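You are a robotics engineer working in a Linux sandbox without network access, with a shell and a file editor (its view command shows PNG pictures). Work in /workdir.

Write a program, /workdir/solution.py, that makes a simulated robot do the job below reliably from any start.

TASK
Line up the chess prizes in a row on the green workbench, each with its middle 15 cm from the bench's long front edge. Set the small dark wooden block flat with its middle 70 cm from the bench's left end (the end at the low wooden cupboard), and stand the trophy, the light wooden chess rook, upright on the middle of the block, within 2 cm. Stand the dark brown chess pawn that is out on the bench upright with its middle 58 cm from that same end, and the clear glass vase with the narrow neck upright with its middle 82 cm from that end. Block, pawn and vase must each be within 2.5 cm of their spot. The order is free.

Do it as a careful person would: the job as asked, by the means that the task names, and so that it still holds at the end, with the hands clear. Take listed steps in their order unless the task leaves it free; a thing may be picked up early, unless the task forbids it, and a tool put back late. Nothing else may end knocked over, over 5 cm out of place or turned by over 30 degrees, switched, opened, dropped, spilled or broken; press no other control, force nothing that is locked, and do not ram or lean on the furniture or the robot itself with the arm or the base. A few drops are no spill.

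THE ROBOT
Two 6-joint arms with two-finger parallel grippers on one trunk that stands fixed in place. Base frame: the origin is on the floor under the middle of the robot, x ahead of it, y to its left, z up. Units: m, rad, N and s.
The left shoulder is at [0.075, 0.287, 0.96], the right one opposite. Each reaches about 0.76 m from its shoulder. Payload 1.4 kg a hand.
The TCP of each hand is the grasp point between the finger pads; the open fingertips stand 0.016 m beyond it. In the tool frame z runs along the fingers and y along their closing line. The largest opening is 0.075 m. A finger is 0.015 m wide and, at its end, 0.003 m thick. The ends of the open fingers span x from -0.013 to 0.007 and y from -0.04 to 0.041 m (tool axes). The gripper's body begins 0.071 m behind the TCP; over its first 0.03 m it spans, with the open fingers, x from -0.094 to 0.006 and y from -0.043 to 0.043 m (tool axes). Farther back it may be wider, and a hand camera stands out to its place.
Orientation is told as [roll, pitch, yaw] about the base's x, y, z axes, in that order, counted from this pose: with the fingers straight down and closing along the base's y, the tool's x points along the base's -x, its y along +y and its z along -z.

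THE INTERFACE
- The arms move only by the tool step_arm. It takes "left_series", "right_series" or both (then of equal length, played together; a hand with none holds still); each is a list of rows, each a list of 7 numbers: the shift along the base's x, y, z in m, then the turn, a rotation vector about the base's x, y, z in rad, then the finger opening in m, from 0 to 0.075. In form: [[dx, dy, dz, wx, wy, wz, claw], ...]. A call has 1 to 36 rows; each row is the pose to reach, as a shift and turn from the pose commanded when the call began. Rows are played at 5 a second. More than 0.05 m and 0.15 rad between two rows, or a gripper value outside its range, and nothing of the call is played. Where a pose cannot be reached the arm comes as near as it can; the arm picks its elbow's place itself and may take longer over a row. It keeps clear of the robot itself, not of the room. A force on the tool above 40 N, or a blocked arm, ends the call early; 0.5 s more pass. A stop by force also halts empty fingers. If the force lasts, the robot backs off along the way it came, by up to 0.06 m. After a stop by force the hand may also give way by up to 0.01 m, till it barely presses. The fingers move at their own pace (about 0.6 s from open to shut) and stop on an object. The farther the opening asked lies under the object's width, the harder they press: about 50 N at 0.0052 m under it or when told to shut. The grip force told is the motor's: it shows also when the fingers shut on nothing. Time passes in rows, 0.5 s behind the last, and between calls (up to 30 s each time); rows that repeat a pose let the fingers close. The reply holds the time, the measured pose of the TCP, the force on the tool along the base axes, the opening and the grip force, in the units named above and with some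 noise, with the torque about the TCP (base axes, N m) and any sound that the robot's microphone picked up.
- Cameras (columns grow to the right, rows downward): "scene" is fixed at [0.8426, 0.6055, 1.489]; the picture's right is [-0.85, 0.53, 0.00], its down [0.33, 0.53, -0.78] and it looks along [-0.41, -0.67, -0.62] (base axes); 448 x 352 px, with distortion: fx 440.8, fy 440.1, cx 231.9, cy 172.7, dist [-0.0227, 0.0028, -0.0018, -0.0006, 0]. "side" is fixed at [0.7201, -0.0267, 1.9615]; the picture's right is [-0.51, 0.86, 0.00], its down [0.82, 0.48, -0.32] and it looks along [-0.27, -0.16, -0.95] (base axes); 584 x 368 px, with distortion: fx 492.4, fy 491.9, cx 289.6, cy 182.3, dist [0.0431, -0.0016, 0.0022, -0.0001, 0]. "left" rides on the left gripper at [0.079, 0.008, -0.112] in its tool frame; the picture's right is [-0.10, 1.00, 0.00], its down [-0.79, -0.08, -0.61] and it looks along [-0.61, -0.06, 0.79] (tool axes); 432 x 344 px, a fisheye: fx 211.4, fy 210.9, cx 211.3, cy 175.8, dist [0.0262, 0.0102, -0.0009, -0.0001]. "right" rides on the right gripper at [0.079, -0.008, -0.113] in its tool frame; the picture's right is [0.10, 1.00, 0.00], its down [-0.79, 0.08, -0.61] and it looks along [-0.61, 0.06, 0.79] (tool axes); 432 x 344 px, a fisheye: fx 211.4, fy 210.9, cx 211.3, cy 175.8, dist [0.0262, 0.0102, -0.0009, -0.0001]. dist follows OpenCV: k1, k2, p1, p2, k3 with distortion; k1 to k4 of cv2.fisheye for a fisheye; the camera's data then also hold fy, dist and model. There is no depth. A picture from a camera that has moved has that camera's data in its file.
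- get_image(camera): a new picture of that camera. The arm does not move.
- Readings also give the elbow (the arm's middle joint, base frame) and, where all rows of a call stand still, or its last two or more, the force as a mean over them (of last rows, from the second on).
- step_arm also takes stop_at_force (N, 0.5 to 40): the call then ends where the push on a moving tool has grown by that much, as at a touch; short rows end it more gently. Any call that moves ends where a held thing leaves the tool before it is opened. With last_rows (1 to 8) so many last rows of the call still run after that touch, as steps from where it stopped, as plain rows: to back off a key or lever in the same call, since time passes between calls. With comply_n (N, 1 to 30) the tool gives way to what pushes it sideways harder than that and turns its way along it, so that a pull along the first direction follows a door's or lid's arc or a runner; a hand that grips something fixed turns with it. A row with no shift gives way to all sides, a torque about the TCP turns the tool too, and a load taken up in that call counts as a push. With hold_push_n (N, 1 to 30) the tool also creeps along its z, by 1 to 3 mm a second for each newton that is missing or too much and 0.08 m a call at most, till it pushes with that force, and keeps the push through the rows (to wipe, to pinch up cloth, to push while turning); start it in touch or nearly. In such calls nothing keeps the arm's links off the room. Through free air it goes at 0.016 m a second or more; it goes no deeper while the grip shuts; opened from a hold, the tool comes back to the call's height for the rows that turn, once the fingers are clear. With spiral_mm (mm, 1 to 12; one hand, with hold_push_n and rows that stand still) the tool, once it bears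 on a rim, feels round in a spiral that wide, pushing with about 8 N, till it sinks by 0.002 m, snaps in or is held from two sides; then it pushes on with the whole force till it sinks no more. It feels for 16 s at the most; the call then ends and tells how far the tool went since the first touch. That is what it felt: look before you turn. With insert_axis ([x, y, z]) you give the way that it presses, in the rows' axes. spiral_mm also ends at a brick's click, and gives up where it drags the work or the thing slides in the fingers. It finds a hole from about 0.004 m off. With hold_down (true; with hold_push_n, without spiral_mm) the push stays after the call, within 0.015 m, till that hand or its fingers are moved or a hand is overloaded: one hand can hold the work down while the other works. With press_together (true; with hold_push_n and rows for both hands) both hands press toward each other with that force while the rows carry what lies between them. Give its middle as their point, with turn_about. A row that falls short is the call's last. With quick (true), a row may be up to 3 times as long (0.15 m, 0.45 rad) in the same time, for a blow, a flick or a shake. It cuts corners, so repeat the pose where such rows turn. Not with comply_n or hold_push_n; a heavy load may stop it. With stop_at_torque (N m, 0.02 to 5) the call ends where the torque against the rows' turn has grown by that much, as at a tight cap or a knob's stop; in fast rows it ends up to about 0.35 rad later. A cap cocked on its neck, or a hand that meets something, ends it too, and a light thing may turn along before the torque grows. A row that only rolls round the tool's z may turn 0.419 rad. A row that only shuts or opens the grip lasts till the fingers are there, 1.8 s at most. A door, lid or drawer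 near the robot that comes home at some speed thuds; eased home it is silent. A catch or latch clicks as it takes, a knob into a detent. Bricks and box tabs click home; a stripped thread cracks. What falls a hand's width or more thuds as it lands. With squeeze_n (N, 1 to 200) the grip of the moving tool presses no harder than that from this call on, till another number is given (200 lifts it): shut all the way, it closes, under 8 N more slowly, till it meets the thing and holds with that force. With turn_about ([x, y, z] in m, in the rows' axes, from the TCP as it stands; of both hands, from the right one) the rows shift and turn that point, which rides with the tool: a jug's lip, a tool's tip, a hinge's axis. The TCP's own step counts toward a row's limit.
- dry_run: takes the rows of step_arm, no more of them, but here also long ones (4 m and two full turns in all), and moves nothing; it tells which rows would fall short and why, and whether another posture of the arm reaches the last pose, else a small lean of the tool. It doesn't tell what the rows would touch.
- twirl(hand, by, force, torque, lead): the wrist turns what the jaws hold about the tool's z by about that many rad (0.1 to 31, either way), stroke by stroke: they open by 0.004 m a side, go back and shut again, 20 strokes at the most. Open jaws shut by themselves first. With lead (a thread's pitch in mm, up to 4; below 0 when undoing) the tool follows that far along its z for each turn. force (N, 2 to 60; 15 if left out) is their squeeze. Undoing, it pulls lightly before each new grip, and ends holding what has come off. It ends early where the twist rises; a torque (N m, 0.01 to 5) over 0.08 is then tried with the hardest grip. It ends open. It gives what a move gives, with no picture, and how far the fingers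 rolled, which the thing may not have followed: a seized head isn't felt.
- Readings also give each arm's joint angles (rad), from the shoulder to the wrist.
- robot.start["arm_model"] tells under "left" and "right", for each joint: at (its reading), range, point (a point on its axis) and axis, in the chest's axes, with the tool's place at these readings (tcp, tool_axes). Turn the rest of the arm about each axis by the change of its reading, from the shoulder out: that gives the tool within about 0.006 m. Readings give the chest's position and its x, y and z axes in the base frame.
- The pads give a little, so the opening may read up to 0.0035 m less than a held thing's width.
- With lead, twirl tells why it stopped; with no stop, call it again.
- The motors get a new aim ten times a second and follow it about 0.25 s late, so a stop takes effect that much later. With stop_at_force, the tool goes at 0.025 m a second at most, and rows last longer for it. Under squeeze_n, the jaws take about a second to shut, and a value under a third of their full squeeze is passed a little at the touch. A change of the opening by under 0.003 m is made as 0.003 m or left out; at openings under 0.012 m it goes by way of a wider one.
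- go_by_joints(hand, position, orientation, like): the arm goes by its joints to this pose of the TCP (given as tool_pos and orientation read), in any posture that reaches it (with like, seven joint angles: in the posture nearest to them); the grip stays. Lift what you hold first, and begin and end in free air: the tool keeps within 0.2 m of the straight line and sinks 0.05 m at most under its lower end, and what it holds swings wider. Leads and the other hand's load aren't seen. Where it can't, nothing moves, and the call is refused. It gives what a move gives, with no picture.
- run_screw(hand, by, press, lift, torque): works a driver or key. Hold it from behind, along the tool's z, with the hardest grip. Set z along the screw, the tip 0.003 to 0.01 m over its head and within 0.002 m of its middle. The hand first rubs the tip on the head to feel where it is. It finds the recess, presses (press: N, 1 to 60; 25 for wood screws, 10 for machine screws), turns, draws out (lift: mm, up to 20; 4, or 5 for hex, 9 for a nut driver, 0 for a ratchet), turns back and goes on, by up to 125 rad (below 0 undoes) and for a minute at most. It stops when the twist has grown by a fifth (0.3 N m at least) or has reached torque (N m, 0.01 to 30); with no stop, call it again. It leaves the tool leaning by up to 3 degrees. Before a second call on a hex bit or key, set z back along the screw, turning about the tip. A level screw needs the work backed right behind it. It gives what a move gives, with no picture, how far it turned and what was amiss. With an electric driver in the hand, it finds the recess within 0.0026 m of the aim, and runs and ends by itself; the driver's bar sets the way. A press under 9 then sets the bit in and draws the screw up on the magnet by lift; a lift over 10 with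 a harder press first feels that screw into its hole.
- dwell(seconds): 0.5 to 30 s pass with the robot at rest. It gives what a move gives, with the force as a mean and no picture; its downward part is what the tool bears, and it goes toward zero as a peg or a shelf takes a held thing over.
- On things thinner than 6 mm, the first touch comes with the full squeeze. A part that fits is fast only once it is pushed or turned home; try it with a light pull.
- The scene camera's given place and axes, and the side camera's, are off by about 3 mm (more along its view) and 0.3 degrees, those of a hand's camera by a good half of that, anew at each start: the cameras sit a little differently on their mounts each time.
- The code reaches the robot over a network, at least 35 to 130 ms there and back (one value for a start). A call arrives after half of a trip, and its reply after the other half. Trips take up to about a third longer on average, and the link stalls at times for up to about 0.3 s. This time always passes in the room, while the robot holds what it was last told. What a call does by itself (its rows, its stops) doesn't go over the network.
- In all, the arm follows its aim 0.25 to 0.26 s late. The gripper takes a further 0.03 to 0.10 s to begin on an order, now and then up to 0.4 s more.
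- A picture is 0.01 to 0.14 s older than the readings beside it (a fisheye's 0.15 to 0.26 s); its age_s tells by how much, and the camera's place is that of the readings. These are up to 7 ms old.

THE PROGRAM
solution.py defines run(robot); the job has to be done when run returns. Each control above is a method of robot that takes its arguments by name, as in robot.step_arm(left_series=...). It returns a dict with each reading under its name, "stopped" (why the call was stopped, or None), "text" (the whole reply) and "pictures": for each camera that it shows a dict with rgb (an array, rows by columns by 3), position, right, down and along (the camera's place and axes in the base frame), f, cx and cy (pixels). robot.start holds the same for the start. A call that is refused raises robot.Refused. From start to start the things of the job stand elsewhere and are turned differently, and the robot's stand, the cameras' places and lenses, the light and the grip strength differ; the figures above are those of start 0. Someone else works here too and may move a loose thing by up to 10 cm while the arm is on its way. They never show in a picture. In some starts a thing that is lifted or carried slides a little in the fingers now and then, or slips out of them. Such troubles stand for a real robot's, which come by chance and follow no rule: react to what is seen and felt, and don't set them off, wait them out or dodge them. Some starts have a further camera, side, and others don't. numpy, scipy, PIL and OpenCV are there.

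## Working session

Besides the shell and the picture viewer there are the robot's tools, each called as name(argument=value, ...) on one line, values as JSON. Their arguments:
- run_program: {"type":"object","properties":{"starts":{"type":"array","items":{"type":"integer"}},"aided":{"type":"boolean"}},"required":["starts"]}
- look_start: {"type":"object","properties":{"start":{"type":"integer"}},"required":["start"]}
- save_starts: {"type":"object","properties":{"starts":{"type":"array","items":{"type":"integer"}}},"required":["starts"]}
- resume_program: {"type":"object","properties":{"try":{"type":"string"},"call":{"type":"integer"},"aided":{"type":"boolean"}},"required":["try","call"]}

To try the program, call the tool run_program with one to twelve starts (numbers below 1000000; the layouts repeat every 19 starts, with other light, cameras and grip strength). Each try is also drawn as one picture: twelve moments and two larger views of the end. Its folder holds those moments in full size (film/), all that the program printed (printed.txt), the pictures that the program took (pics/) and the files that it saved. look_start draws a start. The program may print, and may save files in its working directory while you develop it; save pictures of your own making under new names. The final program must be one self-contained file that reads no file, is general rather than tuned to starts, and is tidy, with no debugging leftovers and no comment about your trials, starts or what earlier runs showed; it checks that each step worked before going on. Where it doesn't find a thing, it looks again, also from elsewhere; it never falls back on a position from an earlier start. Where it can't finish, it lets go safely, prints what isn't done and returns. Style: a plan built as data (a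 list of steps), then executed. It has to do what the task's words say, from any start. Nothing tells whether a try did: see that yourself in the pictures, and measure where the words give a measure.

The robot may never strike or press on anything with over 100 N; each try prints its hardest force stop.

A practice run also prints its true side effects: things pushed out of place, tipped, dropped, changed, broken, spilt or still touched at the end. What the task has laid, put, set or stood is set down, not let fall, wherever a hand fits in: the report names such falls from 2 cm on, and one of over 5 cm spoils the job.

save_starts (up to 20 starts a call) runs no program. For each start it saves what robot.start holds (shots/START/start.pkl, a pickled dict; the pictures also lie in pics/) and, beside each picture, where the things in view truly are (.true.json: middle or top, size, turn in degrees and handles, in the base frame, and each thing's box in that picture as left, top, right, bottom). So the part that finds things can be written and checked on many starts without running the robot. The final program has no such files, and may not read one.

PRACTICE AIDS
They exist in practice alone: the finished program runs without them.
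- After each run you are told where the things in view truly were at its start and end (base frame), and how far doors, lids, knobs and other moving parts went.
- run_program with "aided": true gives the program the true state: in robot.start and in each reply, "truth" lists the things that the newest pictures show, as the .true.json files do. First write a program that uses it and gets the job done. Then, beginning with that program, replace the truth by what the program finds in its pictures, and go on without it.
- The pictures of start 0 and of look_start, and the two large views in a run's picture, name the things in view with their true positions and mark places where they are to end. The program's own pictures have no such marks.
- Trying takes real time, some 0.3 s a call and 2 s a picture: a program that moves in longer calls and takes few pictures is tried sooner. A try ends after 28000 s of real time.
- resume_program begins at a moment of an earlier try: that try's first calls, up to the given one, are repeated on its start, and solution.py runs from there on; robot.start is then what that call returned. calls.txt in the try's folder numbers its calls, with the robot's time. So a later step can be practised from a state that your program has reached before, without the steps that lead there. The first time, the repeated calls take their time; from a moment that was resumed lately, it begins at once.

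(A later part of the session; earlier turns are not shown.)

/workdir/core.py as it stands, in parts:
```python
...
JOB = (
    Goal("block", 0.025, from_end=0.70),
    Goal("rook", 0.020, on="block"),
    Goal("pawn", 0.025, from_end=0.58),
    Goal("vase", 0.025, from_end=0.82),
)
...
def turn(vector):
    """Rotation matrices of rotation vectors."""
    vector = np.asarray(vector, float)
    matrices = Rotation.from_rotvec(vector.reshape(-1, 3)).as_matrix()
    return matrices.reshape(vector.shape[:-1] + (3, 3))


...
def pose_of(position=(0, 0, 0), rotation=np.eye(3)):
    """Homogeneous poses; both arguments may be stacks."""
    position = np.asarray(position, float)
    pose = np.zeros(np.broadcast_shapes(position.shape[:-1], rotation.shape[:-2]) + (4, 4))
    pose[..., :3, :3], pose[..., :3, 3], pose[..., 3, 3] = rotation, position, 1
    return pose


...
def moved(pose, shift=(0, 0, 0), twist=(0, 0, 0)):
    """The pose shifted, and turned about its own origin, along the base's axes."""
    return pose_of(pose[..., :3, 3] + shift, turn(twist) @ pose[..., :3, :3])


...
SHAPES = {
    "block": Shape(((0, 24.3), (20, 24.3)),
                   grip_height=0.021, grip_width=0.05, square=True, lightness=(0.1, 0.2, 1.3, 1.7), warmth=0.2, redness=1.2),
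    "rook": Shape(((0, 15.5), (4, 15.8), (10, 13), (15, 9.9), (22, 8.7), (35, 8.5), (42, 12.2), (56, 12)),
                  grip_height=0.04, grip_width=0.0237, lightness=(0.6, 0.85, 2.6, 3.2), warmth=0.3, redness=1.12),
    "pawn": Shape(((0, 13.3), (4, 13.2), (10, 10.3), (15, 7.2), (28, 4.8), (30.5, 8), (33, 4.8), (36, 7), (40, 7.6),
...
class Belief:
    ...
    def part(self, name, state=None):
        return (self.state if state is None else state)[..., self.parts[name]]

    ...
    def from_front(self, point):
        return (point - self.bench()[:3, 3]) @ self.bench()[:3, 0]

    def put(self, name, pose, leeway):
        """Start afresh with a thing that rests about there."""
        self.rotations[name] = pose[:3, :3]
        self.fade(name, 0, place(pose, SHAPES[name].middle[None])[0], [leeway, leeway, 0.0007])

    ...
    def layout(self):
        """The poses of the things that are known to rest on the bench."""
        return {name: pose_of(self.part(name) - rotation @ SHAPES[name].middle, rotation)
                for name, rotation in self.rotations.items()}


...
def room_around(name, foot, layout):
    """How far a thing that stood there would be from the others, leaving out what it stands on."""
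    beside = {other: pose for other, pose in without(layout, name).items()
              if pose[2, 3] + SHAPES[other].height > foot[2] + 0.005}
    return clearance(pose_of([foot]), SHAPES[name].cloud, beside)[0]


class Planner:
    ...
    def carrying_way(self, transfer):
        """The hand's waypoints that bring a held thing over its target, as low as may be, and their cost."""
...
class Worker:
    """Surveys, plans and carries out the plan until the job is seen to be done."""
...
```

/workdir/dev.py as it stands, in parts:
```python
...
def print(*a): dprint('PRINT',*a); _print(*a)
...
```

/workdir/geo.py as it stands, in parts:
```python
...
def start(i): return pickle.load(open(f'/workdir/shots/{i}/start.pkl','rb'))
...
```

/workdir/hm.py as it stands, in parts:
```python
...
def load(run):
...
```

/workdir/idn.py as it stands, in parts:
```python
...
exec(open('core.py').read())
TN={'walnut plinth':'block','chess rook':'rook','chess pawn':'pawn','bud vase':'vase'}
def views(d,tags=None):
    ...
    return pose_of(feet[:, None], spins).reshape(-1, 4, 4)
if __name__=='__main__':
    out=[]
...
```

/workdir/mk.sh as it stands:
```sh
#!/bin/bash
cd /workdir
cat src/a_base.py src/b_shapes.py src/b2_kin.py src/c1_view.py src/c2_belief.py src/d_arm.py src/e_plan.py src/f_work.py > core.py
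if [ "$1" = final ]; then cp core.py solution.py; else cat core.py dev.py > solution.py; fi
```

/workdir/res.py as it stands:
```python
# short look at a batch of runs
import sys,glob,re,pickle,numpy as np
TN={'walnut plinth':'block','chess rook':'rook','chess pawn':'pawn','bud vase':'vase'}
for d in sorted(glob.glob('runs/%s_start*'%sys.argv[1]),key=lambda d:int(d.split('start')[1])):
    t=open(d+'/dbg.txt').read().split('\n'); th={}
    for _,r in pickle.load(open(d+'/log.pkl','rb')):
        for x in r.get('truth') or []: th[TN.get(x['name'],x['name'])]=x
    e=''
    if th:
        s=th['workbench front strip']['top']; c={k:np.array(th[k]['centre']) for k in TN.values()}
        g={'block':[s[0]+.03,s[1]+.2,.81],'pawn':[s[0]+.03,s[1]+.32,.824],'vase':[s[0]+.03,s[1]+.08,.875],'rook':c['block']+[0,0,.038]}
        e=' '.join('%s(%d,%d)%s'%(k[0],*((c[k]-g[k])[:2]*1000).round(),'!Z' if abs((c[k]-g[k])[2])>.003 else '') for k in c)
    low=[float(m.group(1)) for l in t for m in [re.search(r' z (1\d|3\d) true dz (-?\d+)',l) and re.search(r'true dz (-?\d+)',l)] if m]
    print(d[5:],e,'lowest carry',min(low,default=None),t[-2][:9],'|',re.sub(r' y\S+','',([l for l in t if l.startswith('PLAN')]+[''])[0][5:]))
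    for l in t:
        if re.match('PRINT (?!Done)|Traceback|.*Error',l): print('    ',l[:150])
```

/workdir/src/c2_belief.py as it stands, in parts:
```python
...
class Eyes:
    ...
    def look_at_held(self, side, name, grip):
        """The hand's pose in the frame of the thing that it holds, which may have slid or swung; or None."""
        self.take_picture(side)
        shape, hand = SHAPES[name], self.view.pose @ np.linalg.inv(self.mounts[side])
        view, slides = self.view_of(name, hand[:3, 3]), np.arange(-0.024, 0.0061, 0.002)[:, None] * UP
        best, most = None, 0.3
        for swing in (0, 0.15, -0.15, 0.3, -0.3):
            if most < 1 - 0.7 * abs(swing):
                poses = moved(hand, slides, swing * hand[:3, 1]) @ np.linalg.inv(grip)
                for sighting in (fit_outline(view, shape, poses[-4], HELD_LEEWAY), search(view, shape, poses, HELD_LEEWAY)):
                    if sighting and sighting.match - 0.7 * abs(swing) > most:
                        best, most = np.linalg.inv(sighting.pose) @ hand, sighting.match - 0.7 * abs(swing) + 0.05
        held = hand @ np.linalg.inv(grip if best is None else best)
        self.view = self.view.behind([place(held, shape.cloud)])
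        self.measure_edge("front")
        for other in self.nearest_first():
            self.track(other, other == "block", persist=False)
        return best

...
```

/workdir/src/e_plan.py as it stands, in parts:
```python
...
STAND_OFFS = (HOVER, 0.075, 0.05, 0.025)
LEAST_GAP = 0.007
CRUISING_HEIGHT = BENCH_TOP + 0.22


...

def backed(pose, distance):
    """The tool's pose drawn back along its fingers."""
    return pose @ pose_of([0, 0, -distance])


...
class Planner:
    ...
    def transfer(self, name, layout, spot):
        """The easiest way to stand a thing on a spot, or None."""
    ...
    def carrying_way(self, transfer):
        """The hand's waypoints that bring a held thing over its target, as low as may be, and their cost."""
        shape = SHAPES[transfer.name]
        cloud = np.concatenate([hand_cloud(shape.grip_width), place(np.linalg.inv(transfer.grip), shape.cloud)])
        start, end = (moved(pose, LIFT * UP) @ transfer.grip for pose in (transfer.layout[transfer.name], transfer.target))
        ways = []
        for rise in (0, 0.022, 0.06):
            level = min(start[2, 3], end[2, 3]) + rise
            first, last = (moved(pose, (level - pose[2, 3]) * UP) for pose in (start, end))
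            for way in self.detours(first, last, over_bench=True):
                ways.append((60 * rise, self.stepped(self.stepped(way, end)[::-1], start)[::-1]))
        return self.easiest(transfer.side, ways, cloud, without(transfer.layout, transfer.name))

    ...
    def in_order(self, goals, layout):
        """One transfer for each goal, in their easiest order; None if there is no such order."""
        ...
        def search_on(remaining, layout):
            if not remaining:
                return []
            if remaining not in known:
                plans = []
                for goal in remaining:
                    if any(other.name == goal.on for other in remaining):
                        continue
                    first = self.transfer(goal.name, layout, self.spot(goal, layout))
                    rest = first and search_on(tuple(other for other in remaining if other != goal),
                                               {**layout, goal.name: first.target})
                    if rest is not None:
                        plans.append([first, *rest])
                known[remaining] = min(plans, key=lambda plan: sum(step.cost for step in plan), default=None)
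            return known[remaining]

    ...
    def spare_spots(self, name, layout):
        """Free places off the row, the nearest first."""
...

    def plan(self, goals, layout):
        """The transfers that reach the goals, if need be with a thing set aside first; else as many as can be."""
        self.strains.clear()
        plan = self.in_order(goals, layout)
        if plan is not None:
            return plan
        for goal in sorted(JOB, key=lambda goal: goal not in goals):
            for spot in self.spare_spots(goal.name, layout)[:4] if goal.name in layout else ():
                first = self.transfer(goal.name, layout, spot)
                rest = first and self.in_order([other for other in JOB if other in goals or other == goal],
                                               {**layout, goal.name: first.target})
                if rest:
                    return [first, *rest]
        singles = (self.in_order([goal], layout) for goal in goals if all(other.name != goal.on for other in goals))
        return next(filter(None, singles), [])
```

```bash
cd /workdir && cat tp2.py | head -40; python - <<'EOF'
import re
def sub(f,a,b,n=1):
    s=open(f).read(); assert s.count(a)>=1,(f,a); open(f,'w').write(s.replace(a,b) if n==0 else s.replace(a,b,n))
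f='src/e_plan.py'
s=open(f).read()
a=s.index("    def plan(self")
s=s[:a]+'''    def with_one_aside(self, goals, layout):
        """Plans that begin by setting one thing aside."""
        for goal in JOB:
            for spot in self.spare_spots(goal.name, layout)[:3] if goal.name in layout else ():
                first = self.transfer(goal.name, layout, spot)
                rest = first and self.in_order([other for other in JOB if other in goals or other == goal],
                                               {**layout, goal.name: first.target})
                if rest:
                    yield [first, *rest]

    def plan(self, goals, layout):
        """The easiest list of transfers that reaches the goals; else one that reaches some of them."""
        self.strains.clear()
        plan = self.in_order(goals, layout)
        if plan is None or any(step.cost > AWKWARD for step in plan):
            plan = min([plan, *self.with_one_aside(goals, layout)], key=effort)
        singles = (self.in_order([goal], layout) for goal in goals if all(other.name != goal.on for other in goals))
        return plan or next(filter(None, singles), [])
'''
s=s.replace("known[remaining] = min(plans, key=lambda plan: sum(step.cost for step in plan), default=None)","known[remaining] = min(plans, key=effort, default=None)")
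s=s.replace("def backed(",'''def effort(plan):
    return np.inf if plan is None else sum(1.5 + step.cost for step in plan)


def backed(''')
s=s.replace("LEAST_GAP = 0.007\n","LEAST_GAP = 0.007\nAWKWARD = 6\n")
s=s.replace("for rise in (0, 0.022, 0.06):","for rise, surcharge in ((0, 0), (0.022, 1.5), (0.06, 10)):").replace("ways.append((60 * rise, ","ways.append((surcharge, ")
open(f,'w').write(s)
f='src/c2_belief.py'
sub(f,"sighting.match - 0.7 * abs(swing) + 0.05","sighting.match - 0.7 * abs(swing) + 0.15")
EOF
./mk.sh
```

```text
from truepose import *
import sys
np.set_printoptions(precision=1,suppress=True,linewidth=200)
run='runs/002_start0'; L=pickle.load(open(run+'/log.pkl','rb')); ex,ly=bench(0); out=[]
seed={'left':np.radians([-2.7,-1,4.1]),'right':np.radians([1.1,1.1,-3.3])}
for n,(tag,r) in enumerate(L):
    if 'left_tool_pos' in r: last=r
    for h in ('left','right'):
        if h in r.get('pictures',{}):
            piv=np.array(last[h+'_tool_pos']); Rt=ori2R(last[h+'_orientation'])
            x,ncc=align(r['pictures'][h],h,ex,ly,piv,np.r_[0,0,0,Rt@seed[h]],r.get('truth',()) if tag!='start' else ())
            print(tag,h,'dp',x[:3]*1000,'dptool',Rt.T@x[:3]*1000,'tool',np.degrees(Rt.T@x[3:]),'ncc %.2f'%ncc,np.array(last[h+'_joint angles']),flush=True)
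            out.append((n,tag,h,x,ncc,last))
pickle.dump(out,open(run+'/tp.pkl','wb'))
```

```bash
cd /workdir && cat > tplan.py <<'EOF'
# plan on true layouts (optionally with a thing moved)
import sys,pickle,json,time,types,glob
exec(open('core.py').read())
TN={'walnut plinth':'block','chess rook':'rook','chess pawn':'pawn','bud vase':'vase'}
def setup(k):
    st=pickle.load(open(f'shots/{k}/start.pkl','rb')); th={}
    for f in glob.glob(f'shots/{k}/pics/*.true.json'):
        for t in json.load(open(f))['things']: th[TN.get(t['name'],t['name'])]=t
    W=Worker(types.SimpleNamespace(start=st)); b=W.belief; s=th['workbench front strip']['top']
    b.part('front')[0]=s[0]-.12; b.part('end')[0]=s[1]+.9; b.edges_seen={'front','end'}
    for n in SHAPES:
        if n not in th: return None
        b.put(n,pose_of([*th[n]['centre'][:2],.8],turn([0,0,np.radians(th[n]['yaw'])])),.002)
    return W
def d(W,s):
    g=s.layout[s.name]@s.grip; way,_=W.planner.carrying_way(s); h=max((w@np.linalg.inv(s.grip))[2,3] for w in way)-.8
    return '%s %s L%.0f c%.1f h%.0f'%(s.name,s.side[0],np.degrees(np.arccos(-g[2,2])),s.cost,h*1000)
if __name__=='__main__':
    rng=np.random.default_rng(int(sys.argv[1]))
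    for k in map(int,sys.argv[2:]):
        W=setup(k)
        if not W: continue
        b=W.belief
        if sys.argv[1]!='0':
            for n in SHAPES:
                for _ in range(30):
                    a=rng.uniform(0,6.28); p=moved(b.layout[n],rng.uniform(.04,.1)*np.array([np.cos(a),np.sin(a),0]),[0,0,rng.uniform(-.5,.5)])
                    if .02<b.from_front(p[:3,3])<.23 and room_around(n,p[:3,3],b.layout)>.02: b.put(n,p,.002); break
        t=time.time(); P=W.planner.plan(list(JOB),b.layout)
        print(k,'%.0fs'%(time.time()-t),'INCOMPLETE' if len(P)<4 else '',' | '.join(d(W,s) for s in P),flush=True)
EOF
export OMP_NUM_THREADS=1; python tplan.py 0 0 1 2 3 4 5 6 7 8 9 > v/a.txt & python tplan.py 0 10 11 12 13 14 15 16 17 18 24 > v/b.txt; wait; cat v/a.txt v/b.txt
```

```text
0 5s  block r L40 c2.6 h12 | rook r L35 c2.4 h32 | pawn l L20 c0.4 h12 | vase r L30 c1.2 h12
1 6s  block r L40 c3.1 h12 | rook l L30 c2.2 h32 | pawn l L15 c0.3 h12 | vase r L30 c1.5 h12
2 5s  block r L25 c2.5 h12 | rook l L20 c1.7 h32 | pawn l L10 c0.3 h12 | vase r L25 c0.9 h12
3 5s  block r L35 c2.1 h12 | rook l L35 c2.4 h32 | pawn l L20 c0.4 h12 | vase r L35 c1.4 h12
4 3s  block r L40 c5.3 h12 | rook l L40 c2.6 h32 | pawn l L25 c1.0 h12 | vase r L40 c2.1 h12
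5 56s  rook l L30 c1.3 h12 | pawn l L25 c1.2 h12 | vase r L40 c1.5 h12 | block r L40 c5.3 h12 | rook l L40 c2.6 h32
6 4s  pawn l L15 c0.3 h12 | block r L40 c2.7 h12 | rook l L30 c2.2 h32 | vase r L30 c1.4 h12
7 2s  block r L50 c5.3 h12 | rook r L50 c4.1 h32 | pawn l L40 c1.9 h12 | vase r L50 c3.4 h12
8 4s  block r L30 c2.0 h12 | rook r L35 c2.2 h32 | pawn l L20 c0.8 h12 | vase r L30 c1.3 h12
9 6s  block r L25 c2.3 h12 | rook r L25 c1.8 h32 | pawn l L15 c0.5 h12 | vase r L20 c1.0 h12
10 6s  block r L30 c3.1 h12 | rook r L35 c2.2 h32 | pawn l L20 c0.8 h12 | vase r L35 c1.4 h12
11 4s  block r L25 c1.4 h12 | rook r L30 c2.0 h32 | pawn l L25 c1.0 h12 | vase r L25 c0.9 h12
12 63s  rook r L20 c0.7 h12 | block r L25 c1.4 h12 | rook r L30 c2.0 h32 | pawn l L25 c1.1 h12 | vase r L25 c0.6 h12
13 5s  block r L35 c2.8 h12 | rook l L35 c2.1 h32 | pawn l L20 c0.8 h12 | vase r L40 c1.4 h12
14 5s  block r L30 c3.0 h12 | rook r L35 c2.3 h32 | pawn l L20 c0.4 h12 | vase r L25 c1.4 h12
15 6s  block r L15 c2.3 h12 | rook r L20 c1.6 h32 | pawn l L15 c0.3 h12 | vase r L20 c1.0 h12
16 3s  block r L30 c2.0 h12 | rook r L35 c2.3 h32 | pawn l L20 c0.8 h12 | vase r L35 c1.4 h12
17 5s  block r L30 c4.7 h12 | rook r L35 c2.0 h32 | pawn l L20 c0.7 h12 | vase r L25 c1.3 h12
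18 5s  block r L30 c1.5 h12 | rook l L35 c2.3 h32 | pawn l L20 c0.8 h12 | vase r L30 c1.3 h12
24 56s  rook l L30 c1.3 h12 | pawn l L25 c1.2 h12 | vase r L40 c1.5 h12 | block r L40 c5.3 h12 | rook l L40 c2.6 h32
```

```bash
cd /workdir && export OMP_NUM_THREADS=1; timeout 560 python tplan.py 1 0 1 2 3 4 5 6 7 8 9 10 11 12 13 14 15 16 17 18 > v/a.txt & timeout 560 python tplan.py 2 0 1 2 3 4 5 6 7 8 9 10 11 12 13 14 15 16 17 18 > v/b.txt; wait; cat v/a.txt v/b.txt | grep -E "INCOMP|c[5-9]\.|c1[0-9]|h7|(\|.*){4}"; cat v/a.txt v/b.txt | wc -l
```

```text
7 51s  block r L40 c6.3 h12 | rook r L50 c4.2 h32 | pawn l L40 c1.8 h12 | vase r L45 c2.8 h12
10 39s  rook r L15 c0.2 h12 | block r L30 c2.4 h12 | rook l L35 c2.3 h32 | pawn l L20 c1.0 h12 | vase r L35 c1.5 h12
11 49s  rook r L20 c0.3 h12 | block r L25 c1.0 h12 | rook r L30 c2.0 h32 | pawn l L25 c0.9 h12 | vase r L25 c1.0 h12
12 70s  rook l L40 c1.7 h12 | block r L40 c3.7 h12 | rook r L30 c2.0 h32 | pawn l L25 c1.1 h12 | vase r L25 c0.5 h12
13 21s  rook l L25 c0.7 h12 | block r L30 c1.5 h12 | rook l L35 c2.3 h32 | pawn l L20 c0.7 h12 | vase r L25 c0.9 h12
16 55s  rook r L25 c0.9 h12 | block r L45 c4.7 h12 | rook r L35 c2.3 h32 | pawn l L20 c0.7 h12 | vase r L25 c1.1 h12
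17 54s  rook l L40 c1.6 h12 | pawn l L20 c0.7 h12 | block r L35 c1.3 h12 | rook r L35 c2.3 h32 | vase r L25 c1.5 h12
2 72s  rook l L10 c0.2 h12 | pawn l L15 c0.4 h12 | vase r L20 c0.7 h12 | block r L35 c4.2 h12 | rook l L20 c1.6 h32
4 4s  block r L40 c5.2 h12 | rook l L40 c2.6 h32 | pawn l L30 c0.9 h12 | vase r L40 c2.1 h12
5 56s  rook l L25 c0.8 h12 | block r L45 c3.6 h12 | rook l L40 c2.6 h32 | pawn l L25 c1.2 h12 | vase r L40 c1.5 h12
7 49s  block r L45 c6.1 h34 | rook r L50 c4.3 h32 | pawn l L40 c1.8 h12 | vase r L50 c3.7 h12
8 29s  rook l L25 c0.6 h12 | block r L30 c1.9 h12 | rook r L35 c2.3 h32 | pawn l L20 c0.8 h12 | vase r L25 c1.4 h12
11 66s  rook r L20 c0.3 h12 | pawn l L25 c1.1 h12 | vase r L25 c0.8 h12 | block r L35 c4.0 h12 | rook r L30 c2.1 h32
13 20s  rook r L25 c0.7 h12 | block r L30 c1.9 h12 | rook r L35 c2.3 h32 | pawn l L20 c0.9 h12 | vase r L40 c1.4 h12
16 64s  rook r L25 c0.8 h12 | block r L30 c1.9 h12 | rook l L35 c2.3 h32 | pawn l L30 c1.5 h12 | vase r L35 c1.2 h12
38
```

run_program(starts=[30,31,32,33,34,35,36,37,38,39,43,45], aided=true)

```text
start 30: the program ran to its end; ended at 213 s after 186 calls; force stops 0; side effects: none; picture: runs/011_start30/film.png
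truly, at the start (base frame, m): walnut plinth middle [0.498, -0.201, 0.81], turned 66.0 degrees; workbench front strip top [0.475, -0.25, 0.8], turned -90.0 degrees; chess rook middle [0.413, -0.087, 0.828], turned -8.0 degrees; walnut plinth top top [0.498, -0.201, 0.819], turned 54.0 degrees; chess pawn middle [0.468, 0.278, 0.824], turned 144.0 degrees; bud vase middle [0.486, -0.347, 0.875], turned 171.0 degrees; big cardboard offcut middle [0.695, 0.069, 0.802], turned -88.0 degrees
truly, at the end (base frame, m): walnut plinth middle [0.503, -0.054, 0.81], turned 135.0 degrees; workbench front strip top [0.475, -0.25, 0.8], turned -90.0 degrees; chess rook middle [0.503, -0.052, 0.848], turned -7.0 degrees; walnut plinth top top [0.503, -0.054, 0.819], turned 123.0 degrees; chess pawn middle [0.502, 0.065, 0.824], turned 114.0 degrees; bud vase middle [0.506, -0.173, 0.875], turned -174.0 degrees
truly, parts that move: right turn button turns from 0 (shut) to 90 (open) degrees: -0 at the start, -0 to -0 on the way, -0 at the end; blue motor shaft turns from 0 (shut) to 360 (open) degrees: 0 at the start, 0 to 0 on the way, 0 at the end; left turn button turns from 0 (shut) to 90 (open) degrees: 0 at the start, 0 to 0 on the way, 0 at the end; left outlet switch turns from -12 (shut) to 12 (open) degrees: -12 at the start, -12 to -12 on the way, -12 at the end
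Done: block, rook, pawn and vase stand in their places.

start 31: the program ran to its end; ended at 288 s after 228 calls; force stops 0; side effects: none; picture: runs/011_start31/film.png
truly, at the start (base frame, m): walnut plinth middle [0.373, -0.313, 0.81], turned 84.0 degrees; workbench front strip top [0.475, -0.25, 0.8], turned -90.0 degrees; chess rook middle [0.402, -0.169, 0.828], turned 89.0 degrees; walnut plinth top top [0.373, -0.313, 0.819], turned 72.0 degrees; chess pawn middle [0.422, 0.28, 0.824], turned -41.0 degrees; bud vase middle [0.518, -0.235, 0.875], turned 81.0 degrees; big cardboard offcut middle [0.695, 0.069, 0.802], turned -88.0 degrees
truly, at the end (base frame, m): walnut plinth middle [0.499, -0.055, 0.81], turned 120.0 degrees; workbench front strip top [0.475, -0.25, 0.8], turned -90.0 degrees; chess rook middle [0.497, -0.057, 0.848], turned 89.0 degrees; walnut plinth top top [0.499, -0.055, 0.819], turned 108.0 degrees; chess pawn middle [0.5, 0.067, 0.824], turned -72.0 degrees; bud vase middle [0.503, -0.172, 0.875], turned 81.0 degrees
truly, parts that move: blue motor shaft turns from 0 (shut) to 360 (open) degrees: 0 at the start, 0 to 0 on the way, 0 at the end; left turn button turns from 0 (shut) to 90 (open) degrees: 0 at the start, 0 to 0 on the way, 0 at the end; right turn button turns from 0 (shut) to 90 (open) degrees: -0 at the start, -0 to -0 on the way, -0 at the end
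Done: block, rook, pawn and vase stand in their places.

start 32: the program ran to its end; ended at 265 s after 225 calls; force stops 0; side effects: none; picture: runs/011_start32/film.png
truly, at the start (base frame, m): walnut plinth middle [0.378, -0.17, 0.81], turned -79.0 degrees; workbench front strip top [0.475, -0.2, 0.8], turned -90.0 degrees; chess rook middle [0.429, 0.042, 0.828], turned 143.0 degrees; walnut plinth top top [0.378, -0.17, 0.819], turned -91.0 degrees; chess pawn middle [0.484, 0.325, 0.824], turned -32.0 degrees; bud vase middle [0.572, -0.143, 0.875], turned 24.0 degrees; big cardboard offcut middle [0.695, 0.119, 0.802], turned -88.0 degrees
truly, at the end (base frame, m): walnut plinth middle [0.501, -0.002, 0.81], turned -90.0 degrees; workbench front strip top [0.475, -0.2, 0.8], turned -90.0 degrees; chess rook middle [0.504, -0.005, 0.848], turned 143.0 degrees; walnut plinth top top [0.501, -0.002, 0.819], turned -102.0 degrees; chess pawn middle [0.501, 0.116, 0.824], turned -62.0 degrees; bud vase middle [0.505, -0.121, 0.875], turned 24.0 degrees
truly, parts that move: right turn button turns from 0 (shut) to 90 (open) degrees: -0 at the start, -0 to -0 on the way, -0 at the end; left turn button turns from 0 (shut) to 90 (open) degrees: 0 at the start, 0 to 0 on the way, 0 at the end; left outlet switch turns from -12 (shut) to 12 (open) degrees: -12 at the start, -12 to -12 on the way, -12 at the end
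Looking and planning anew: the block slid in the fingers
Done: block, rook, pawn and vase stand in their places.

start 33: the program ran to its end; ended at 220 s after 188 calls; force stops 0; side effects: none; picture: runs/011_start33/film.png
truly, at the start (base frame, m): walnut plinth middle [0.442, -0.241, 0.81], turned 64.0 degrees; workbench front strip top [0.475, -0.2, 0.8], turned -90.0 degrees; chess rook middle [0.414, -0.09, 0.828], turned 91.0 degrees; walnut plinth top top [0.442, -0.241, 0.819], turned 52.0 degrees; chess pawn middle [0.43, 0.154, 0.824], turned 47.0 degrees; bud vase middle [0.434, -0.35, 0.875], turned 117.0 degrees; big cardboard offcut middle [0.695, 0.119, 0.802], turned -88.0 degrees
truly, at the end (base frame, m): walnut plinth middle [0.502, 0.001, 0.81], turned 105.0 degrees; workbench front strip top [0.475, -0.2, 0.8], turned -90.0 degrees; chess rook middle [0.503, 0.001, 0.848], turned 106.0 degrees; walnut plinth top top [0.502, 0.001, 0.819], turned 93.0 degrees; chess pawn middle [0.5, 0.121, 0.824], turned 47.0 degrees; bud vase middle [0.506, -0.116, 0.875], turned 148.0 degrees
truly, parts that move: right turn button turns from 0 (shut) to 90 (open) degrees: -0 at the start, -0 to -0 on the way, -0 at the end; left turn button turns from 0 (shut) to 90 (open) degrees: 0 at the start, 0 to 0 on the way, 0 at the end
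Done: block, rook, pawn and vase stand in their places.

start 34: the program ran to its end; ended at 227 s after 201 calls; force stops 0; side effects: none; picture: runs/011_start34/film.png
truly, at the start (base frame, m): walnut plinth middle [0.328, -0.259, 0.81], turned -46.0 degrees; workbench front strip top [0.425, -0.25, 0.8], turned -90.0 degrees; chess rook middle [0.382, -0.182, 0.828], turned 170.0 degrees; walnut plinth top top [0.328, -0.259, 0.819], turned -58.0 degrees; chess pawn middle [0.359, 0.066, 0.824], turned 86.0 degrees; bud vase middle [0.502, -0.393, 0.875], turned -105.0 degrees; big cardboard offcut middle [0.645, 0.069, 0.802], turned -88.0 degrees
truly, at the end (base frame, m): walnut plinth middle [0.454, -0.052, 0.81], turned -60.0 degrees; workbench front strip top [0.425, -0.25, 0.8], turned -90.0 degrees; chess rook middle [0.456, -0.052, 0.848], turned -178.0 degrees; walnut plinth top top [0.454, -0.052, 0.819], turned -72.0 degrees; chess pawn middle [0.452, 0.069, 0.824], turned 101.0 degrees; bud vase middle [0.453, -0.172, 0.875], turned -75.0 degrees; motor lead middle [0.628, 0.522, 0.811]
truly, parts that move: blue motor shaft turns from 0 (shut) to 360 (open) degrees: 0 at the start, 0 to 0 on the way, 0 at the end; right turn button turns from 0 (shut) to 90 (open) degrees: -0 at the start, -0 to -0 on the way, -0 at the end; left turn button turns from 0 (shut) to 90 (open) degrees: 0 at the start, 0 to 0 on the way, 0 at the end
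Done: block, rook, pawn and vase stand in their places.

start 35: the program ran to its end; ended at 260 s after 231 calls; force stops 0; side effects: none; picture: runs/011_start35/film.png
truly, at the start (base frame, m): walnut plinth middle [0.471, -0.256, 0.81], turned 77.0 degrees; workbench front strip top [0.475, -0.2, 0.8], turned -90.0 degrees; chess rook middle [0.498, -0.123, 0.828], turned 77.0 degrees; walnut plinth top top [0.471, -0.256, 0.819], turned 65.0 degrees; chess pawn middle [0.506, 0.334, 0.824], turned -98.0 degrees; bud vase middle [0.579, -0.255, 0.875], turned 177.0 degrees
truly, at the end (base frame, m): walnut plinth middle [0.507, 0.001, 0.81], turned 120.0 degrees; workbench front strip top [0.475, -0.2, 0.8], turned -90.0 degrees; chess rook middle [0.507, 0.002, 0.848], turned 92.0 degrees; walnut plinth top top [0.507, 0.001, 0.819], turned 108.0 degrees; chess pawn middle [0.501, 0.12, 0.824], turned -114.0 degrees; bud vase middle [0.508, -0.118, 0.875], turned -169.0 degrees
truly, parts that move: left turn button turns from 0 (shut) to 90 (open) degrees: 0 at the start, 0 to 0 on the way, 0 at the end; right turn button turns from 0 (shut) to 90 (open) degrees: -0 at the start, -0 to -0 on the way, -0 at the end; left outlet switch turns from -12 (shut) to 12 (open) degrees: -12 at the start, -12 to -12 on the way, -12 at the end; blue motor shaft turns from 0 (shut) to 360 (open) degrees: 0 at the start, 0 to 0 on the way, 0 at the end
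Looking and planning anew: the block slid in the fingers
Done: block, rook, pawn and vase stand in their places.

start 36: the program ran to its end; ended at 282 s after 230 calls; force stops 0; side effects: none; picture: runs/011_start36/film.png
truly, at the start (base frame, m): walnut plinth middle [0.546, -0.178, 0.81], turned -133.0 degrees; workbench front strip top [0.475, -0.2, 0.8], turned -90.0 degrees; chess rook middle [0.439, -0.017, 0.828], turned -166.0 degrees; walnut plinth top top [0.546, -0.178, 0.819], turned -145.0 degrees; chess pawn middle [0.367, 0.213, 0.824], turned 91.0 degrees; bud vase middle [0.435, -0.331, 0.875], turned -84.0 degrees; big cardboard offcut middle [0.695, 0.119, 0.802], turned -88.0 degrees
truly, at the end (base frame, m): walnut plinth middle [0.503, 0.0, 0.81], turned -76.0 degrees; workbench front strip top [0.475, -0.2, 0.8], turned -90.0 degrees; chess rook middle [0.505, -0.002, 0.848], turned -156.0 degrees; walnut plinth top top [0.503, 0.0, 0.819], turned -88.0 degrees; chess pawn middle [0.503, 0.121, 0.824], turned 105.0 degrees; bud vase middle [0.506, -0.119, 0.875], turned -69.0 degrees
truly, parts that move: blue motor shaft turns from 0 (shut) to 360 (open) degrees: 0 at the start, 0 to 0 on the way, 0 at the end; right turn button turns from 0 (shut) to 90 (open) degrees: -0 at the start, -0 to -0 on the way, -0 at the end; left turn button turns from 0 (shut) to 90 (open) degrees: 0 at the start, 0 to 0 on the way, 0 at the end
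Looking and planning anew: the block slid in the fingers
Looking and planning anew: the pawn is not where it was
Done: block, rook, pawn and vase stand in their places.

start 37: the program ran to its end; ended at 249 s after 206 calls; force stops 0; side effects: none; picture: runs/011_start37/film.png
truly, at the start (base frame, m): walnut plinth middle [0.417, -0.123, 0.81], turned -33.0 degrees; workbench front strip top [0.475, -0.2, 0.8], turned -90.0 degrees; chess rook middle [0.39, 0.069, 0.828], turned -36.0 degrees; walnut plinth top top [0.417, -0.123, 0.819], turned -45.0 degrees; chess pawn middle [0.522, 0.318, 0.824], turned 107.0 degrees; bud vase middle [0.538, -0.337, 0.875], turned 29.0 degrees; big cardboard offcut middle [0.695, 0.119, 0.802], turned -88.0 degrees
truly, at the end (base frame, m): walnut plinth middle [0.497, -0.001, 0.81], turned -60.0 degrees; workbench front strip top [0.475, -0.2, 0.8], turned -90.0 degrees; chess rook middle [0.502, -0.006, 0.848], turned -36.0 degrees; walnut plinth top top [0.497, -0.001, 0.819], turned -72.0 degrees; chess pawn middle [0.502, 0.12, 0.824], turned 76.0 degrees; bud vase middle [0.505, -0.119, 0.875], turned 41.0 degrees
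truly, parts that move: blue motor shaft turns from 0 (shut) to 360 (open) degrees: 0 at the start, 0 to 0 on the way, 0 at the end; right turn button turns from 0 (shut) to 90 (open) degrees: -0 at the start, -0 to -0 on the way, -0 at the end; left turn button turns from 0 (shut) to 90 (open) degrees: 0 at the start, 0 to 0 on the way, 0 at the end; left outlet switch turns from -12 (shut) to 12 (open) degrees: -12 at the start, -12 to -12 on the way, -12 at the end
Looking and planning anew: the block is not where it was
Done: block, rook, pawn and vase stand in their places.

start 38: the program ran to its end; ended at 227 s after 194 calls; force stops 0; side effects: none; picture: runs/011_start38/film.png
truly, at the start (base frame, m): walnut plinth middle [0.441, -0.279, 0.81], turned 34.0 degrees; workbench front strip top [0.475, -0.2, 0.8], turned -90.0 degrees; chess rook middle [0.375, -0.046, 0.828], turned 9.0 degrees; walnut plinth top top [0.441, -0.279, 0.819], turned 22.0 degrees; chess pawn middle [0.459, 0.188, 0.824], turned -120.0 degrees; bud vase middle [0.548, -0.302, 0.875], turned 177.0 degrees; big cardboard offcut middle [0.695, 0.119, 0.802], turned -88.0 degrees
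truly, at the end (base frame, m): walnut plinth middle [0.503, 0.003, 0.81], turned 60.0 degrees; workbench front strip top [0.475, -0.2, 0.8], turned -90.0 degrees; chess rook middle [0.5, 0.005, 0.848], turned -6.0 degrees; walnut plinth top top [0.503, 0.003, 0.819], turned 48.0 degrees; chess pawn middle [0.501, 0.122, 0.824], turned -120.0 degrees; bud vase middle [0.507, -0.111, 0.875], turned -152.0 degrees
truly, parts that move: right turn button turns from 0 (shut) to 90 (open) degrees: -0 at the start, -0 to -0 on the way, -0 at the end; blue motor shaft turns from 0 (shut) to 360 (open) degrees: 0 at the start, 0 to 0 on the way, 0 at the end; left turn button turns from 0 (shut) to 90 (open) degrees: 0 at the start, 0 to 0 on the way, 0 at the end
Looking and planning anew: the pawn is not where it was
Done: block, rook, pawn and vase stand in their places.

start 39: the program ran to its end; ended at 231 s after 198 calls; force stops 0; side effects: none; picture: runs/011_start39/film.png
truly, at the start (base frame, m): walnut plinth middle [0.474, -0.184, 0.81], turned 129.0 degrees; workbench front strip top [0.475, -0.15, 0.8], turned -90.0 degrees; chess rook middle [0.39, -0.037, 0.828], turned -155.0 degrees; walnut plinth top top [0.474, -0.184, 0.819], turned 117.0 degrees; chess pawn middle [0.431, 0.179, 0.824], turned -106.0 degrees; bud vase middle [0.563, -0.297, 0.875], turned 61.0 degrees
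truly, at the end (base frame, m): walnut plinth middle [0.499, 0.048, 0.81], turned 165.0 degrees; workbench front strip top [0.475, -0.15, 0.8], turned -90.0 degrees; chess rook middle [0.505, 0.048, 0.848], turned -139.0 degrees; walnut plinth top top [0.499, 0.048, 0.819], turned 153.0 degrees; chess pawn middle [0.502, 0.168, 0.824], turned -106.0 degrees; bud vase middle [0.503, -0.072, 0.875], turned 91.0 degrees
truly, parts that move: blue motor shaft turns from 0 (shut) to 360 (open) degrees: 0 at the start, 0 to 0 on the way, 0 at the end; right turn button turns from 0 (shut) to 90 (open) degrees: -0 at the start, -0 to -0 on the way, -0 at the end; left turn button turns from 0 (shut) to 90 (open) degrees: 0 at the start, 0 to 0 on the way, 0 at the end
Done: block, rook, pawn and vase stand in their places.

start 43: the program ran to its end; ended at 294 s after 230 calls; force stops 0; side effects: none; picture: runs/011_start43/film.png
truly, at the start (base frame, m): walnut plinth middle [0.469, -0.23, 0.81], turned -13.0 degrees; workbench front strip top [0.525, -0.15, 0.8], turned -90.0 degrees; chess rook middle [0.481, -0.032, 0.828], turned -165.0 degrees; walnut plinth top top [0.469, -0.23, 0.819], turned -25.0 degrees; chess pawn middle [0.508, 0.383, 0.824], turned -68.0 degrees; bud vase middle [0.524, -0.137, 0.875], turned -39.0 degrees
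truly, at the end (base frame, m): walnut plinth middle [0.552, 0.047, 0.81], turned 16.0 degrees; workbench front strip top [0.525, -0.15, 0.8], turned -90.0 degrees; chess rook middle [0.555, 0.044, 0.848], turned -149.0 degrees; walnut plinth top top [0.552, 0.047, 0.819], turned 4.0 degrees; chess pawn middle [0.553, 0.164, 0.824], turned -83.0 degrees; bud vase middle [0.557, -0.07, 0.875], turned -19.0 degrees
truly, parts that move: left turn button turns from 0 (shut) to 90 (open) degrees: 0 at the start, 0 to 0 on the way, 0 at the end; right turn button turns from 0 (shut) to 90 (open) degrees: -0 at the start, -0 to -0 on the way, -0 at the end
Looking and planning anew: the pawn is not where it was
Done: block, rook, pawn and vase stand in their places.

start 45: the program ran to its end; ended at 229 s after 198 calls; force stops 0; side effects: none; picture: runs/011_start45/film.png
truly, at the start (base frame, m): walnut plinth middle [0.537, -0.264, 0.81], turned 164.0 degrees; workbench front strip top [0.575, -0.2, 0.8], turned -90.0 degrees; chess rook middle [0.599, -0.095, 0.828], turned -127.0 degrees; walnut plinth top top [0.537, -0.264, 0.819], turned 152.0 degrees; chess pawn middle [0.466, 0.294, 0.824], turned 65.0 degrees; bud vase middle [0.662, -0.295, 0.875], turned -83.0 degrees
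truly, at the end (base frame, m): walnut plinth middle [0.6, -0.005, 0.81], turned 178.0 degrees; workbench front strip top [0.575, -0.2, 0.8], turned -90.0 degrees; chess rook middle [0.599, -0.004, 0.848], turned -142.0 degrees; walnut plinth top top [0.6, -0.005, 0.819], turned 166.0 degrees; chess pawn middle [0.603, 0.116, 0.824], turned 50.0 degrees; bud vase middle [0.602, -0.123, 0.875], turned -67.0 degrees
truly, parts that move: left turn button turns from 0 (shut) to 90 (open) degrees: 0 at the start, 0 to 0 on the way, 0 at the end
Done: block, rook, pawn and vase stand in their places.
```

```bash
cd /workdir && python res.py 011; for s in 32 35 36; do echo == $s; grep -B9 -E "slid" runs/011_start$s/dbg.txt | grep -E "held|PRINT|--" | cut -c1-200; done
```

```text
011_start30 b(-2,-4) r(0,2) p(-3,-5) v(1,-3) lowest carry 10.0 cpu 19.53 | block r L25 c1.2 | rook r L25 c1.9 | pawn l L20 c0.8 | vase r L25 c0.9
011_start31 b(-6,-5) r(-2,-2) p(-5,-3) v(-2,-2) lowest carry 9.0 cpu 75.21 | rook r L15 c0.6 | block r L25 c1.3 | rook r L25 c1.8 | pawn l L20 c1.0 | vase r L20 c0.6
011_start32 b(-4,-2) r(3,-3) p(-4,-4) v(0,-1) lowest carry 0.0 cpu 23.17 | block r L30 c2.5 | rook l L30 c2.1 | pawn l L15 c0.7 | vase r L35 c1.2
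     PRINT Looking and planning anew: the block slid in the fingers
011_start33 b(-3,1) r(1,0) p(-5,1) v(1,4) lowest carry 8.0 cpu 20.43 | pawn l L15 c0.3 | block r L30 c2.9 | rook l L30 c2.1 | vase r L25 c1.1
011_start34 b(-1,-2) r(2,0) p(-3,-1) v(-2,-2) lowest carry 9.0 cpu 21.94 | block r L15 c2.5 | rook r L15 c1.5 | pawn l L15 c0.3 | vase r L20 c0.8
011_start35 b(2,1) r(0,1) p(-4,0) v(3,2) lowest carry 0.0 cpu 22.39 | pawn l L20 c0.8 | block r L30 c1.9 | rook r L30 c2.2 | vase r L30 c1.3
     PRINT Looking and planning anew: the block slid in the fingers
011_start36 b(-2,0) r(2,-2) p(-2,1) v(1,1) lowest carry 0.0 cpu 26.33 | block r L30 c4.5 | rook r L30 c2.0 | pawn l L15 c0.5 | vase r L25 c1.1
     PRINT Looking and planning anew: the block slid in the fingers
     PRINT Looking and planning anew: the pawn is not where it was
011_start37 b(-8,-1) r(5,-5) p(-3,0) v(0,1) lowest carry 7.0 cpu 24.25 | block r L30 c1.4 | rook l L30 c2.2 | pawn l L15 c0.7 | vase r L30 c1.3
     PRINT Looking and planning anew: the block is not where it was
011_start38 b(-2,3) r(-3,2) p(-4,2) v(2,9) lowest carry 8.0 cpu 19.74 | block r L40 c2.8 | rook r L30 c2.4 | pawn l L20 c0.4 | vase r L25 c1.1
     PRINT Looking and planning anew: the pawn is not where it was
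011_start39 b(-6,-2) r(6,0) p(-3,-2) v(-2,-2) lowest carry 9.0 cpu 21.35 | block r L40 c2.5 | rook l L30 c2.2 | pawn l L15 c0.3 | vase r L30 c1.4
011_start43 b(-3,-3) r(3,-3) p(-2,-6) v(2,0) lowest carry -1.0 cpu 76.00 | rook l L30 c1.4 | pawn l L25 c1.2 | vase r L40 c1.4 | block r L40 c4.7 | rook l L40 c2.6
     PRINT Looking and planning anew: the pawn is not where it was
011_start45 b(-5,-5) r(-1,1) p(-2,-4) v(-3,-3) lowest carry 7.0 cpu 17.46 | block r L50 c5.3 | rook r L50 c4.1 | pawn l L40 c1.9 | vase r L50 c3.4
== 32
30 held bH:0.88 w 49.3 change (array([0., 0., 0.]), array([-1.,  2.,  0.])) z 0 true dz 0 dxy [-2.  1.] tilt 0
-- carry block t 45.5
32 held bH:0.92 w 49.3 change (array([-0., -0.,  0.]), array([ 0.,  0., -0.])) z 10 true dz 8 dxy [-1.  2.] tilt 2
34 held bH:0.83 w 49.3 change (array([-0., -0., -1.]), array([ 0., -1., -0.])) z 9 true dz 6 dxy [-0. -0.] tilt 4
36 held bH:0.98 w 49.1 change (array([ -1.,   0., -12.]), array([ 1.,  1., -0.])) z 11 true dz 0 dxy [3. 0.] tilt 1
-- set_down block t 53.9
-- withdraw block t 59.2
PRINT Looking and planning anew: the block slid in the fingers
== 35
-- grasp block t 81.0
70 held bH:0.88 w 49.4 change (array([ 0., -0.,  0.]), array([0., 2., 0.])) z 0 true dz 0 dxy [-3.  1.] tilt 0
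-- carry block t 83.3
72 held bH:0.95 w 49.0 change (array([-2.,  0., -8.]), array([ 1.,  1., -0.])) z 11 true dz 0 dxy [-3.  3.] tilt 0
-- set_down block t 85.9
-- withdraw block t 94.0
PRINT Looking and planning anew: the block slid in the fingers
== 36
-- grasp block t 49.4
35 held bH:0.97 w 49.4 change (array([-0.,  1.,  0.]), array([1., 1., 0.])) z -0 true dz 0 dxy [-1. -1.] tilt 0
-- carry block t 52.0
37 held bH:1.00 w 49.0 change (array([ -1.,   0., -10.]), array([1., 2., 0.])) z 11 true dz 0 dxy [-2.  1.] tilt 0
-- set_down block t 55.0
-- withdraw block t 63.5
PRINT Looking and planning anew: the block slid in the fingers
```

```bash
cd /workdir && grep -E "held|-- (grasp|set_down)|PRINT" runs/011_start43/dbg.txt | sed -E 's/array//g; s/ +/ /g' | cut -c1-170 | grep -B6 -A6 -E "true dz (-1|0|1|2|3) " | grep -v "z -\?0 true" | head -50; echo; sed -n '/-- grasp vase/,$p' runs/011_start38/dbg.txt | sed -E 's/array//g; s/ +/ /g' | cut -c1-170 | head -24
```

```text
-- grasp rook t 73.8
38 held rH:0.83 b:0.61 w 23.3 change (([ 0., -0., -0.]), ([-0., -0., -0.])) z 9 true dz 9 dxy [ 2. -2.] tilt 1
40 held rH:0.86 b:0.49 w 23.3 change (([ 0., -0., -0.]), ([-0., -0., 0.])) z 14 true dz 14 dxy [3. 0.] tilt 1
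42 held rH:0.83 b:0.50 w 23.3 change (([ 0., 0., -0.]), ([-0., -0., -0.])) z 15 true dz 15 dxy [2. 1.] tilt 1
44 held rH:0.86 b:0.50 w 23.3 change (([-0., 0., -0.]), ([-0., -0., -0.])) z 15 true dz 14 dxy [1. 1.] tilt 1
-- set_down rook t 84.2
PRINT Looking and planning anew: the pawn is not where it was
-- grasp pawn t 123.6
82 held pH:0.76 w 15.3 change (([ 0., 0., -0.]), ([-0., -0., -0.])) z 8 true dz 7 dxy [ 1. -1.] tilt 1
85 held pH:0.77 r:0.40 w 15.3 change (([ 0., -0., -0.]), ([-0., -0., -0.])) z 14 true dz 14 dxy [ 0. -3.] tilt 0
87 held pH:0.77 r:1.00 w 15.3 change (([ 0., -0., 0.]), ([-0., -0., -0.])) z 11 true dz 12 dxy [ 1. -0.] tilt 1
89 held pH:0.81 r:0.97 w 15.3 change (([-0., 0., 1.]), ([-0., 0., -0.])) z 12 true dz 12 dxy [2. 0.] tilt 0
-- set_down pawn t 134.8
-- grasp vase t 159.6
117 held vH:0.64 vH:0.58 vH:0.53 vH:0.30 vH:0.29 w 21.1 change (([ 0., -0., 1.]), ([-0., 0., 0.])) z 10 true dz 8 dxy [ 1. -1.] tilt 1
119 held vH:0.61 vH:0.59 vH:0.48 vH:0.32 vH:0.39 w 21.1 change (([-1., -0., 1.]), ([-0., 0., -0.])) z 15 true dz 13 dxy [0. 1.] tilt 1
126 held vH:0.68 vH:0.75 vH:0.57 r:0.99 w 22.4 change (([ -2., -6., -13.]), ([-2., 0., -0.])) z 15 true dz -1 dxy [5. 4.] tilt 2
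-- set_down vase t 180.8
-- grasp block t 204.9
157 held bH:0.84 w 49.5 change (([-0., 0., -0.]), ([0., 1., 0.])) z 12 true dz 11 dxy [ 3. -0.] tilt 1
159 held bH:0.89 w 49.5 change (([ 0., 0., -0.]), ([0., 1., 0.])) z 10 true dz 9 dxy [2. 3.] tilt 1
161 held bH:0.89 w 49.5 change (([ 0., 0., -0.]), ([0., 1., 0.])) z 9 true dz 8 dxy [2. 2.] tilt 0
163 held bH:0.83 w 49.5 change (([-0., 0., -0.]), ([-0., 1., 0.])) z 10 true dz 9 dxy [2. 3.] tilt 1
165 held bH:0.68 bH:0.61 bH:0.61 w 49.5 change (([-0., 0., 0.]), ([-0., 1., 0.])) z 11 true dz 9 dxy [3. 3.] tilt 1
167 held bH:0.78 w 49.5 change (([-0., 0., -0.]), ([-0., 1., 0.])) z 13 true dz 10 dxy [3. 3.] tilt 1
169 held bH:0.72 bH:0.63 bH:0.59 w 49.5 change (([0., 0., 0.]), ([-0., 0., 0.])) z 13 true dz 10 dxy [5. 1.] tilt 1
171 held bH:0.80 w 49.4 change (([-0., 0., -2.]), ([ 1., -1., -0.])) z 14 true dz 7 dxy [ 4. -0.] tilt 6
-- set_down block t 222.8
-- grasp rook t 246.6
196 held rH:0.89 w 23.7 change (([ 0., -0., -0.]), ([-0., 0., -0.])) z 11 true dz 10 dxy [ 3. -0.] tilt 2
199 held rH:0.79 w 23.7 change (([ 0., -0., -0.]), ([-0., 0., 0.])) z 12 true dz 11 dxy [4. 1.] tilt 2
201 held rH:0.82 rH:0.77 rH:0.76 p:0.85 w 23.7 change (([ 0., -0., -0.]), ([-0., 0., -0.])) z 31 true dz 31 dxy [4. 1.] tilt 2
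203 held rH:0.68 rH:0.66 rH:0.64 p:0.95 b:0.97 w 23.7 change (([0., 0., 0.]), ([-0., 0., 0.])) z 36 true dz 35 dxy [ 4. -0.] tilt 2
205 held rH:0.78 p:1.00 b:1.00 w 23.7 change (([ 0., -0., -0.]), ([-0., 0., -0.])) z 33 true dz 32 dxy [ 2. -0.] tilt 2
-- set_down rook t 259.3

-- grasp vase t 182.3
162 held vH:0.78 w 21.1 change (([-1., 0., 3.]), ([ 0., 0., -0.])) z 1 true dz 0 dxy [-3. 1.] tilt 0
-- carry vase t 185.3
165 held vH:0.74 vH:0.55 vH:0.62 w 21.1 change (([-0., 0., 0.]), ([1., 0., 0.])) z 13 true dz 9 dxy [-2. 0.] tilt 0
167 held vH:0.71 r:0.79 b:0.84 w 21.1 change (([-0., 0., 0.]), ([ 0., 0., -0.])) z 14 true dz 10 dxy [-3. -1.] tilt 0
169 held vH:0.75 r:0.72 b:0.90 w 21.1 change (([1., 0., 0.]), ([-1., -0., -0.])) z 15 true dz 10 dxy [-4. -2.] tilt 1
171 held vH:0.68 vH:0.29 vH:0.48 r:0.75 b:0.88 w 21.1 change (([ 1., 1., -0.]), ([-0., -0., -0.])) z 15 true dz 11 dxy [-4. -1.] tilt 1
173 held vH:0.64 vH:0.32 vH:0.56 vH:0.12 vH:0.41 r:0.76 b:0.84 p:0.94 w 21.1 change (([ 0., 2., -1.]), ([ 0., -0., -0.])) z 13 true dz 8 dxy [-4. -3.] tilt 1
-- set_down vase t 196.0
-- withdraw vase t 200.8
180 look right v:0.76 r:0.79 b:0.82 p:0.96 | b[ 0 2 -1] p[0 2 0] r[0 1 0] v[0 0 0] | bench [-4. 4.] [ 0.2 0.1 0.6 -0.1 1. -3. ]
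182 look right v:0.85 r:0.79 b:0.75 p:0.96 | b[ 0 2 -1] p[0 2 0] r[0 1 0] v[-1 0 0] | bench [-3. 4.] [ 0.2 0.1 0.6 -0.1 1. -3. ]
184 look scene p:0.99 r:0.80 b:0.55 v:0.91 | b[ 0 2 -1] p[0 2 0] r[0 1 0] v[-1 0 0] | bench [-3. 4.] 
186 look left p:0.98 r:0.91 b:0.76 | b[ 0 2 -1] p[0 2 0] r[0 1 0] | bench [-3. 4.] [ 0.2 -0.2 0. -1.6 2.9 -3.2]
188 look left p:0.97 r:0.89 b:0.92 | b[ 0 2 -1] p[0 2 0] r[0 1 0] | bench [-3. 5.] [ 0.2 -0.1 0. -1.6 2.9 -3.2]
190 look left p:0.99 r:0.93 b:0.79 v:0.65 | b[ 0 2 -1] p[0 2 0] r[0 1 0] v[-1 0 0] | bench [-3. 4.] [ 0.1 -0.1 0. -1.6 2.9 -3.3]
193 look right v:0.83 r:0.82 b:0.89 p:0.84 | b[ 0 2 -1] p[0 2 0] r[0 1 0] v[-1 0 0] | bench [-3. 4.] [ 0.3 0.1 0.7 -0.2 1.1 -3. ]
PRINT Done: block, rook, pawn and vase stand in their places.
cpu 19.740457216
```

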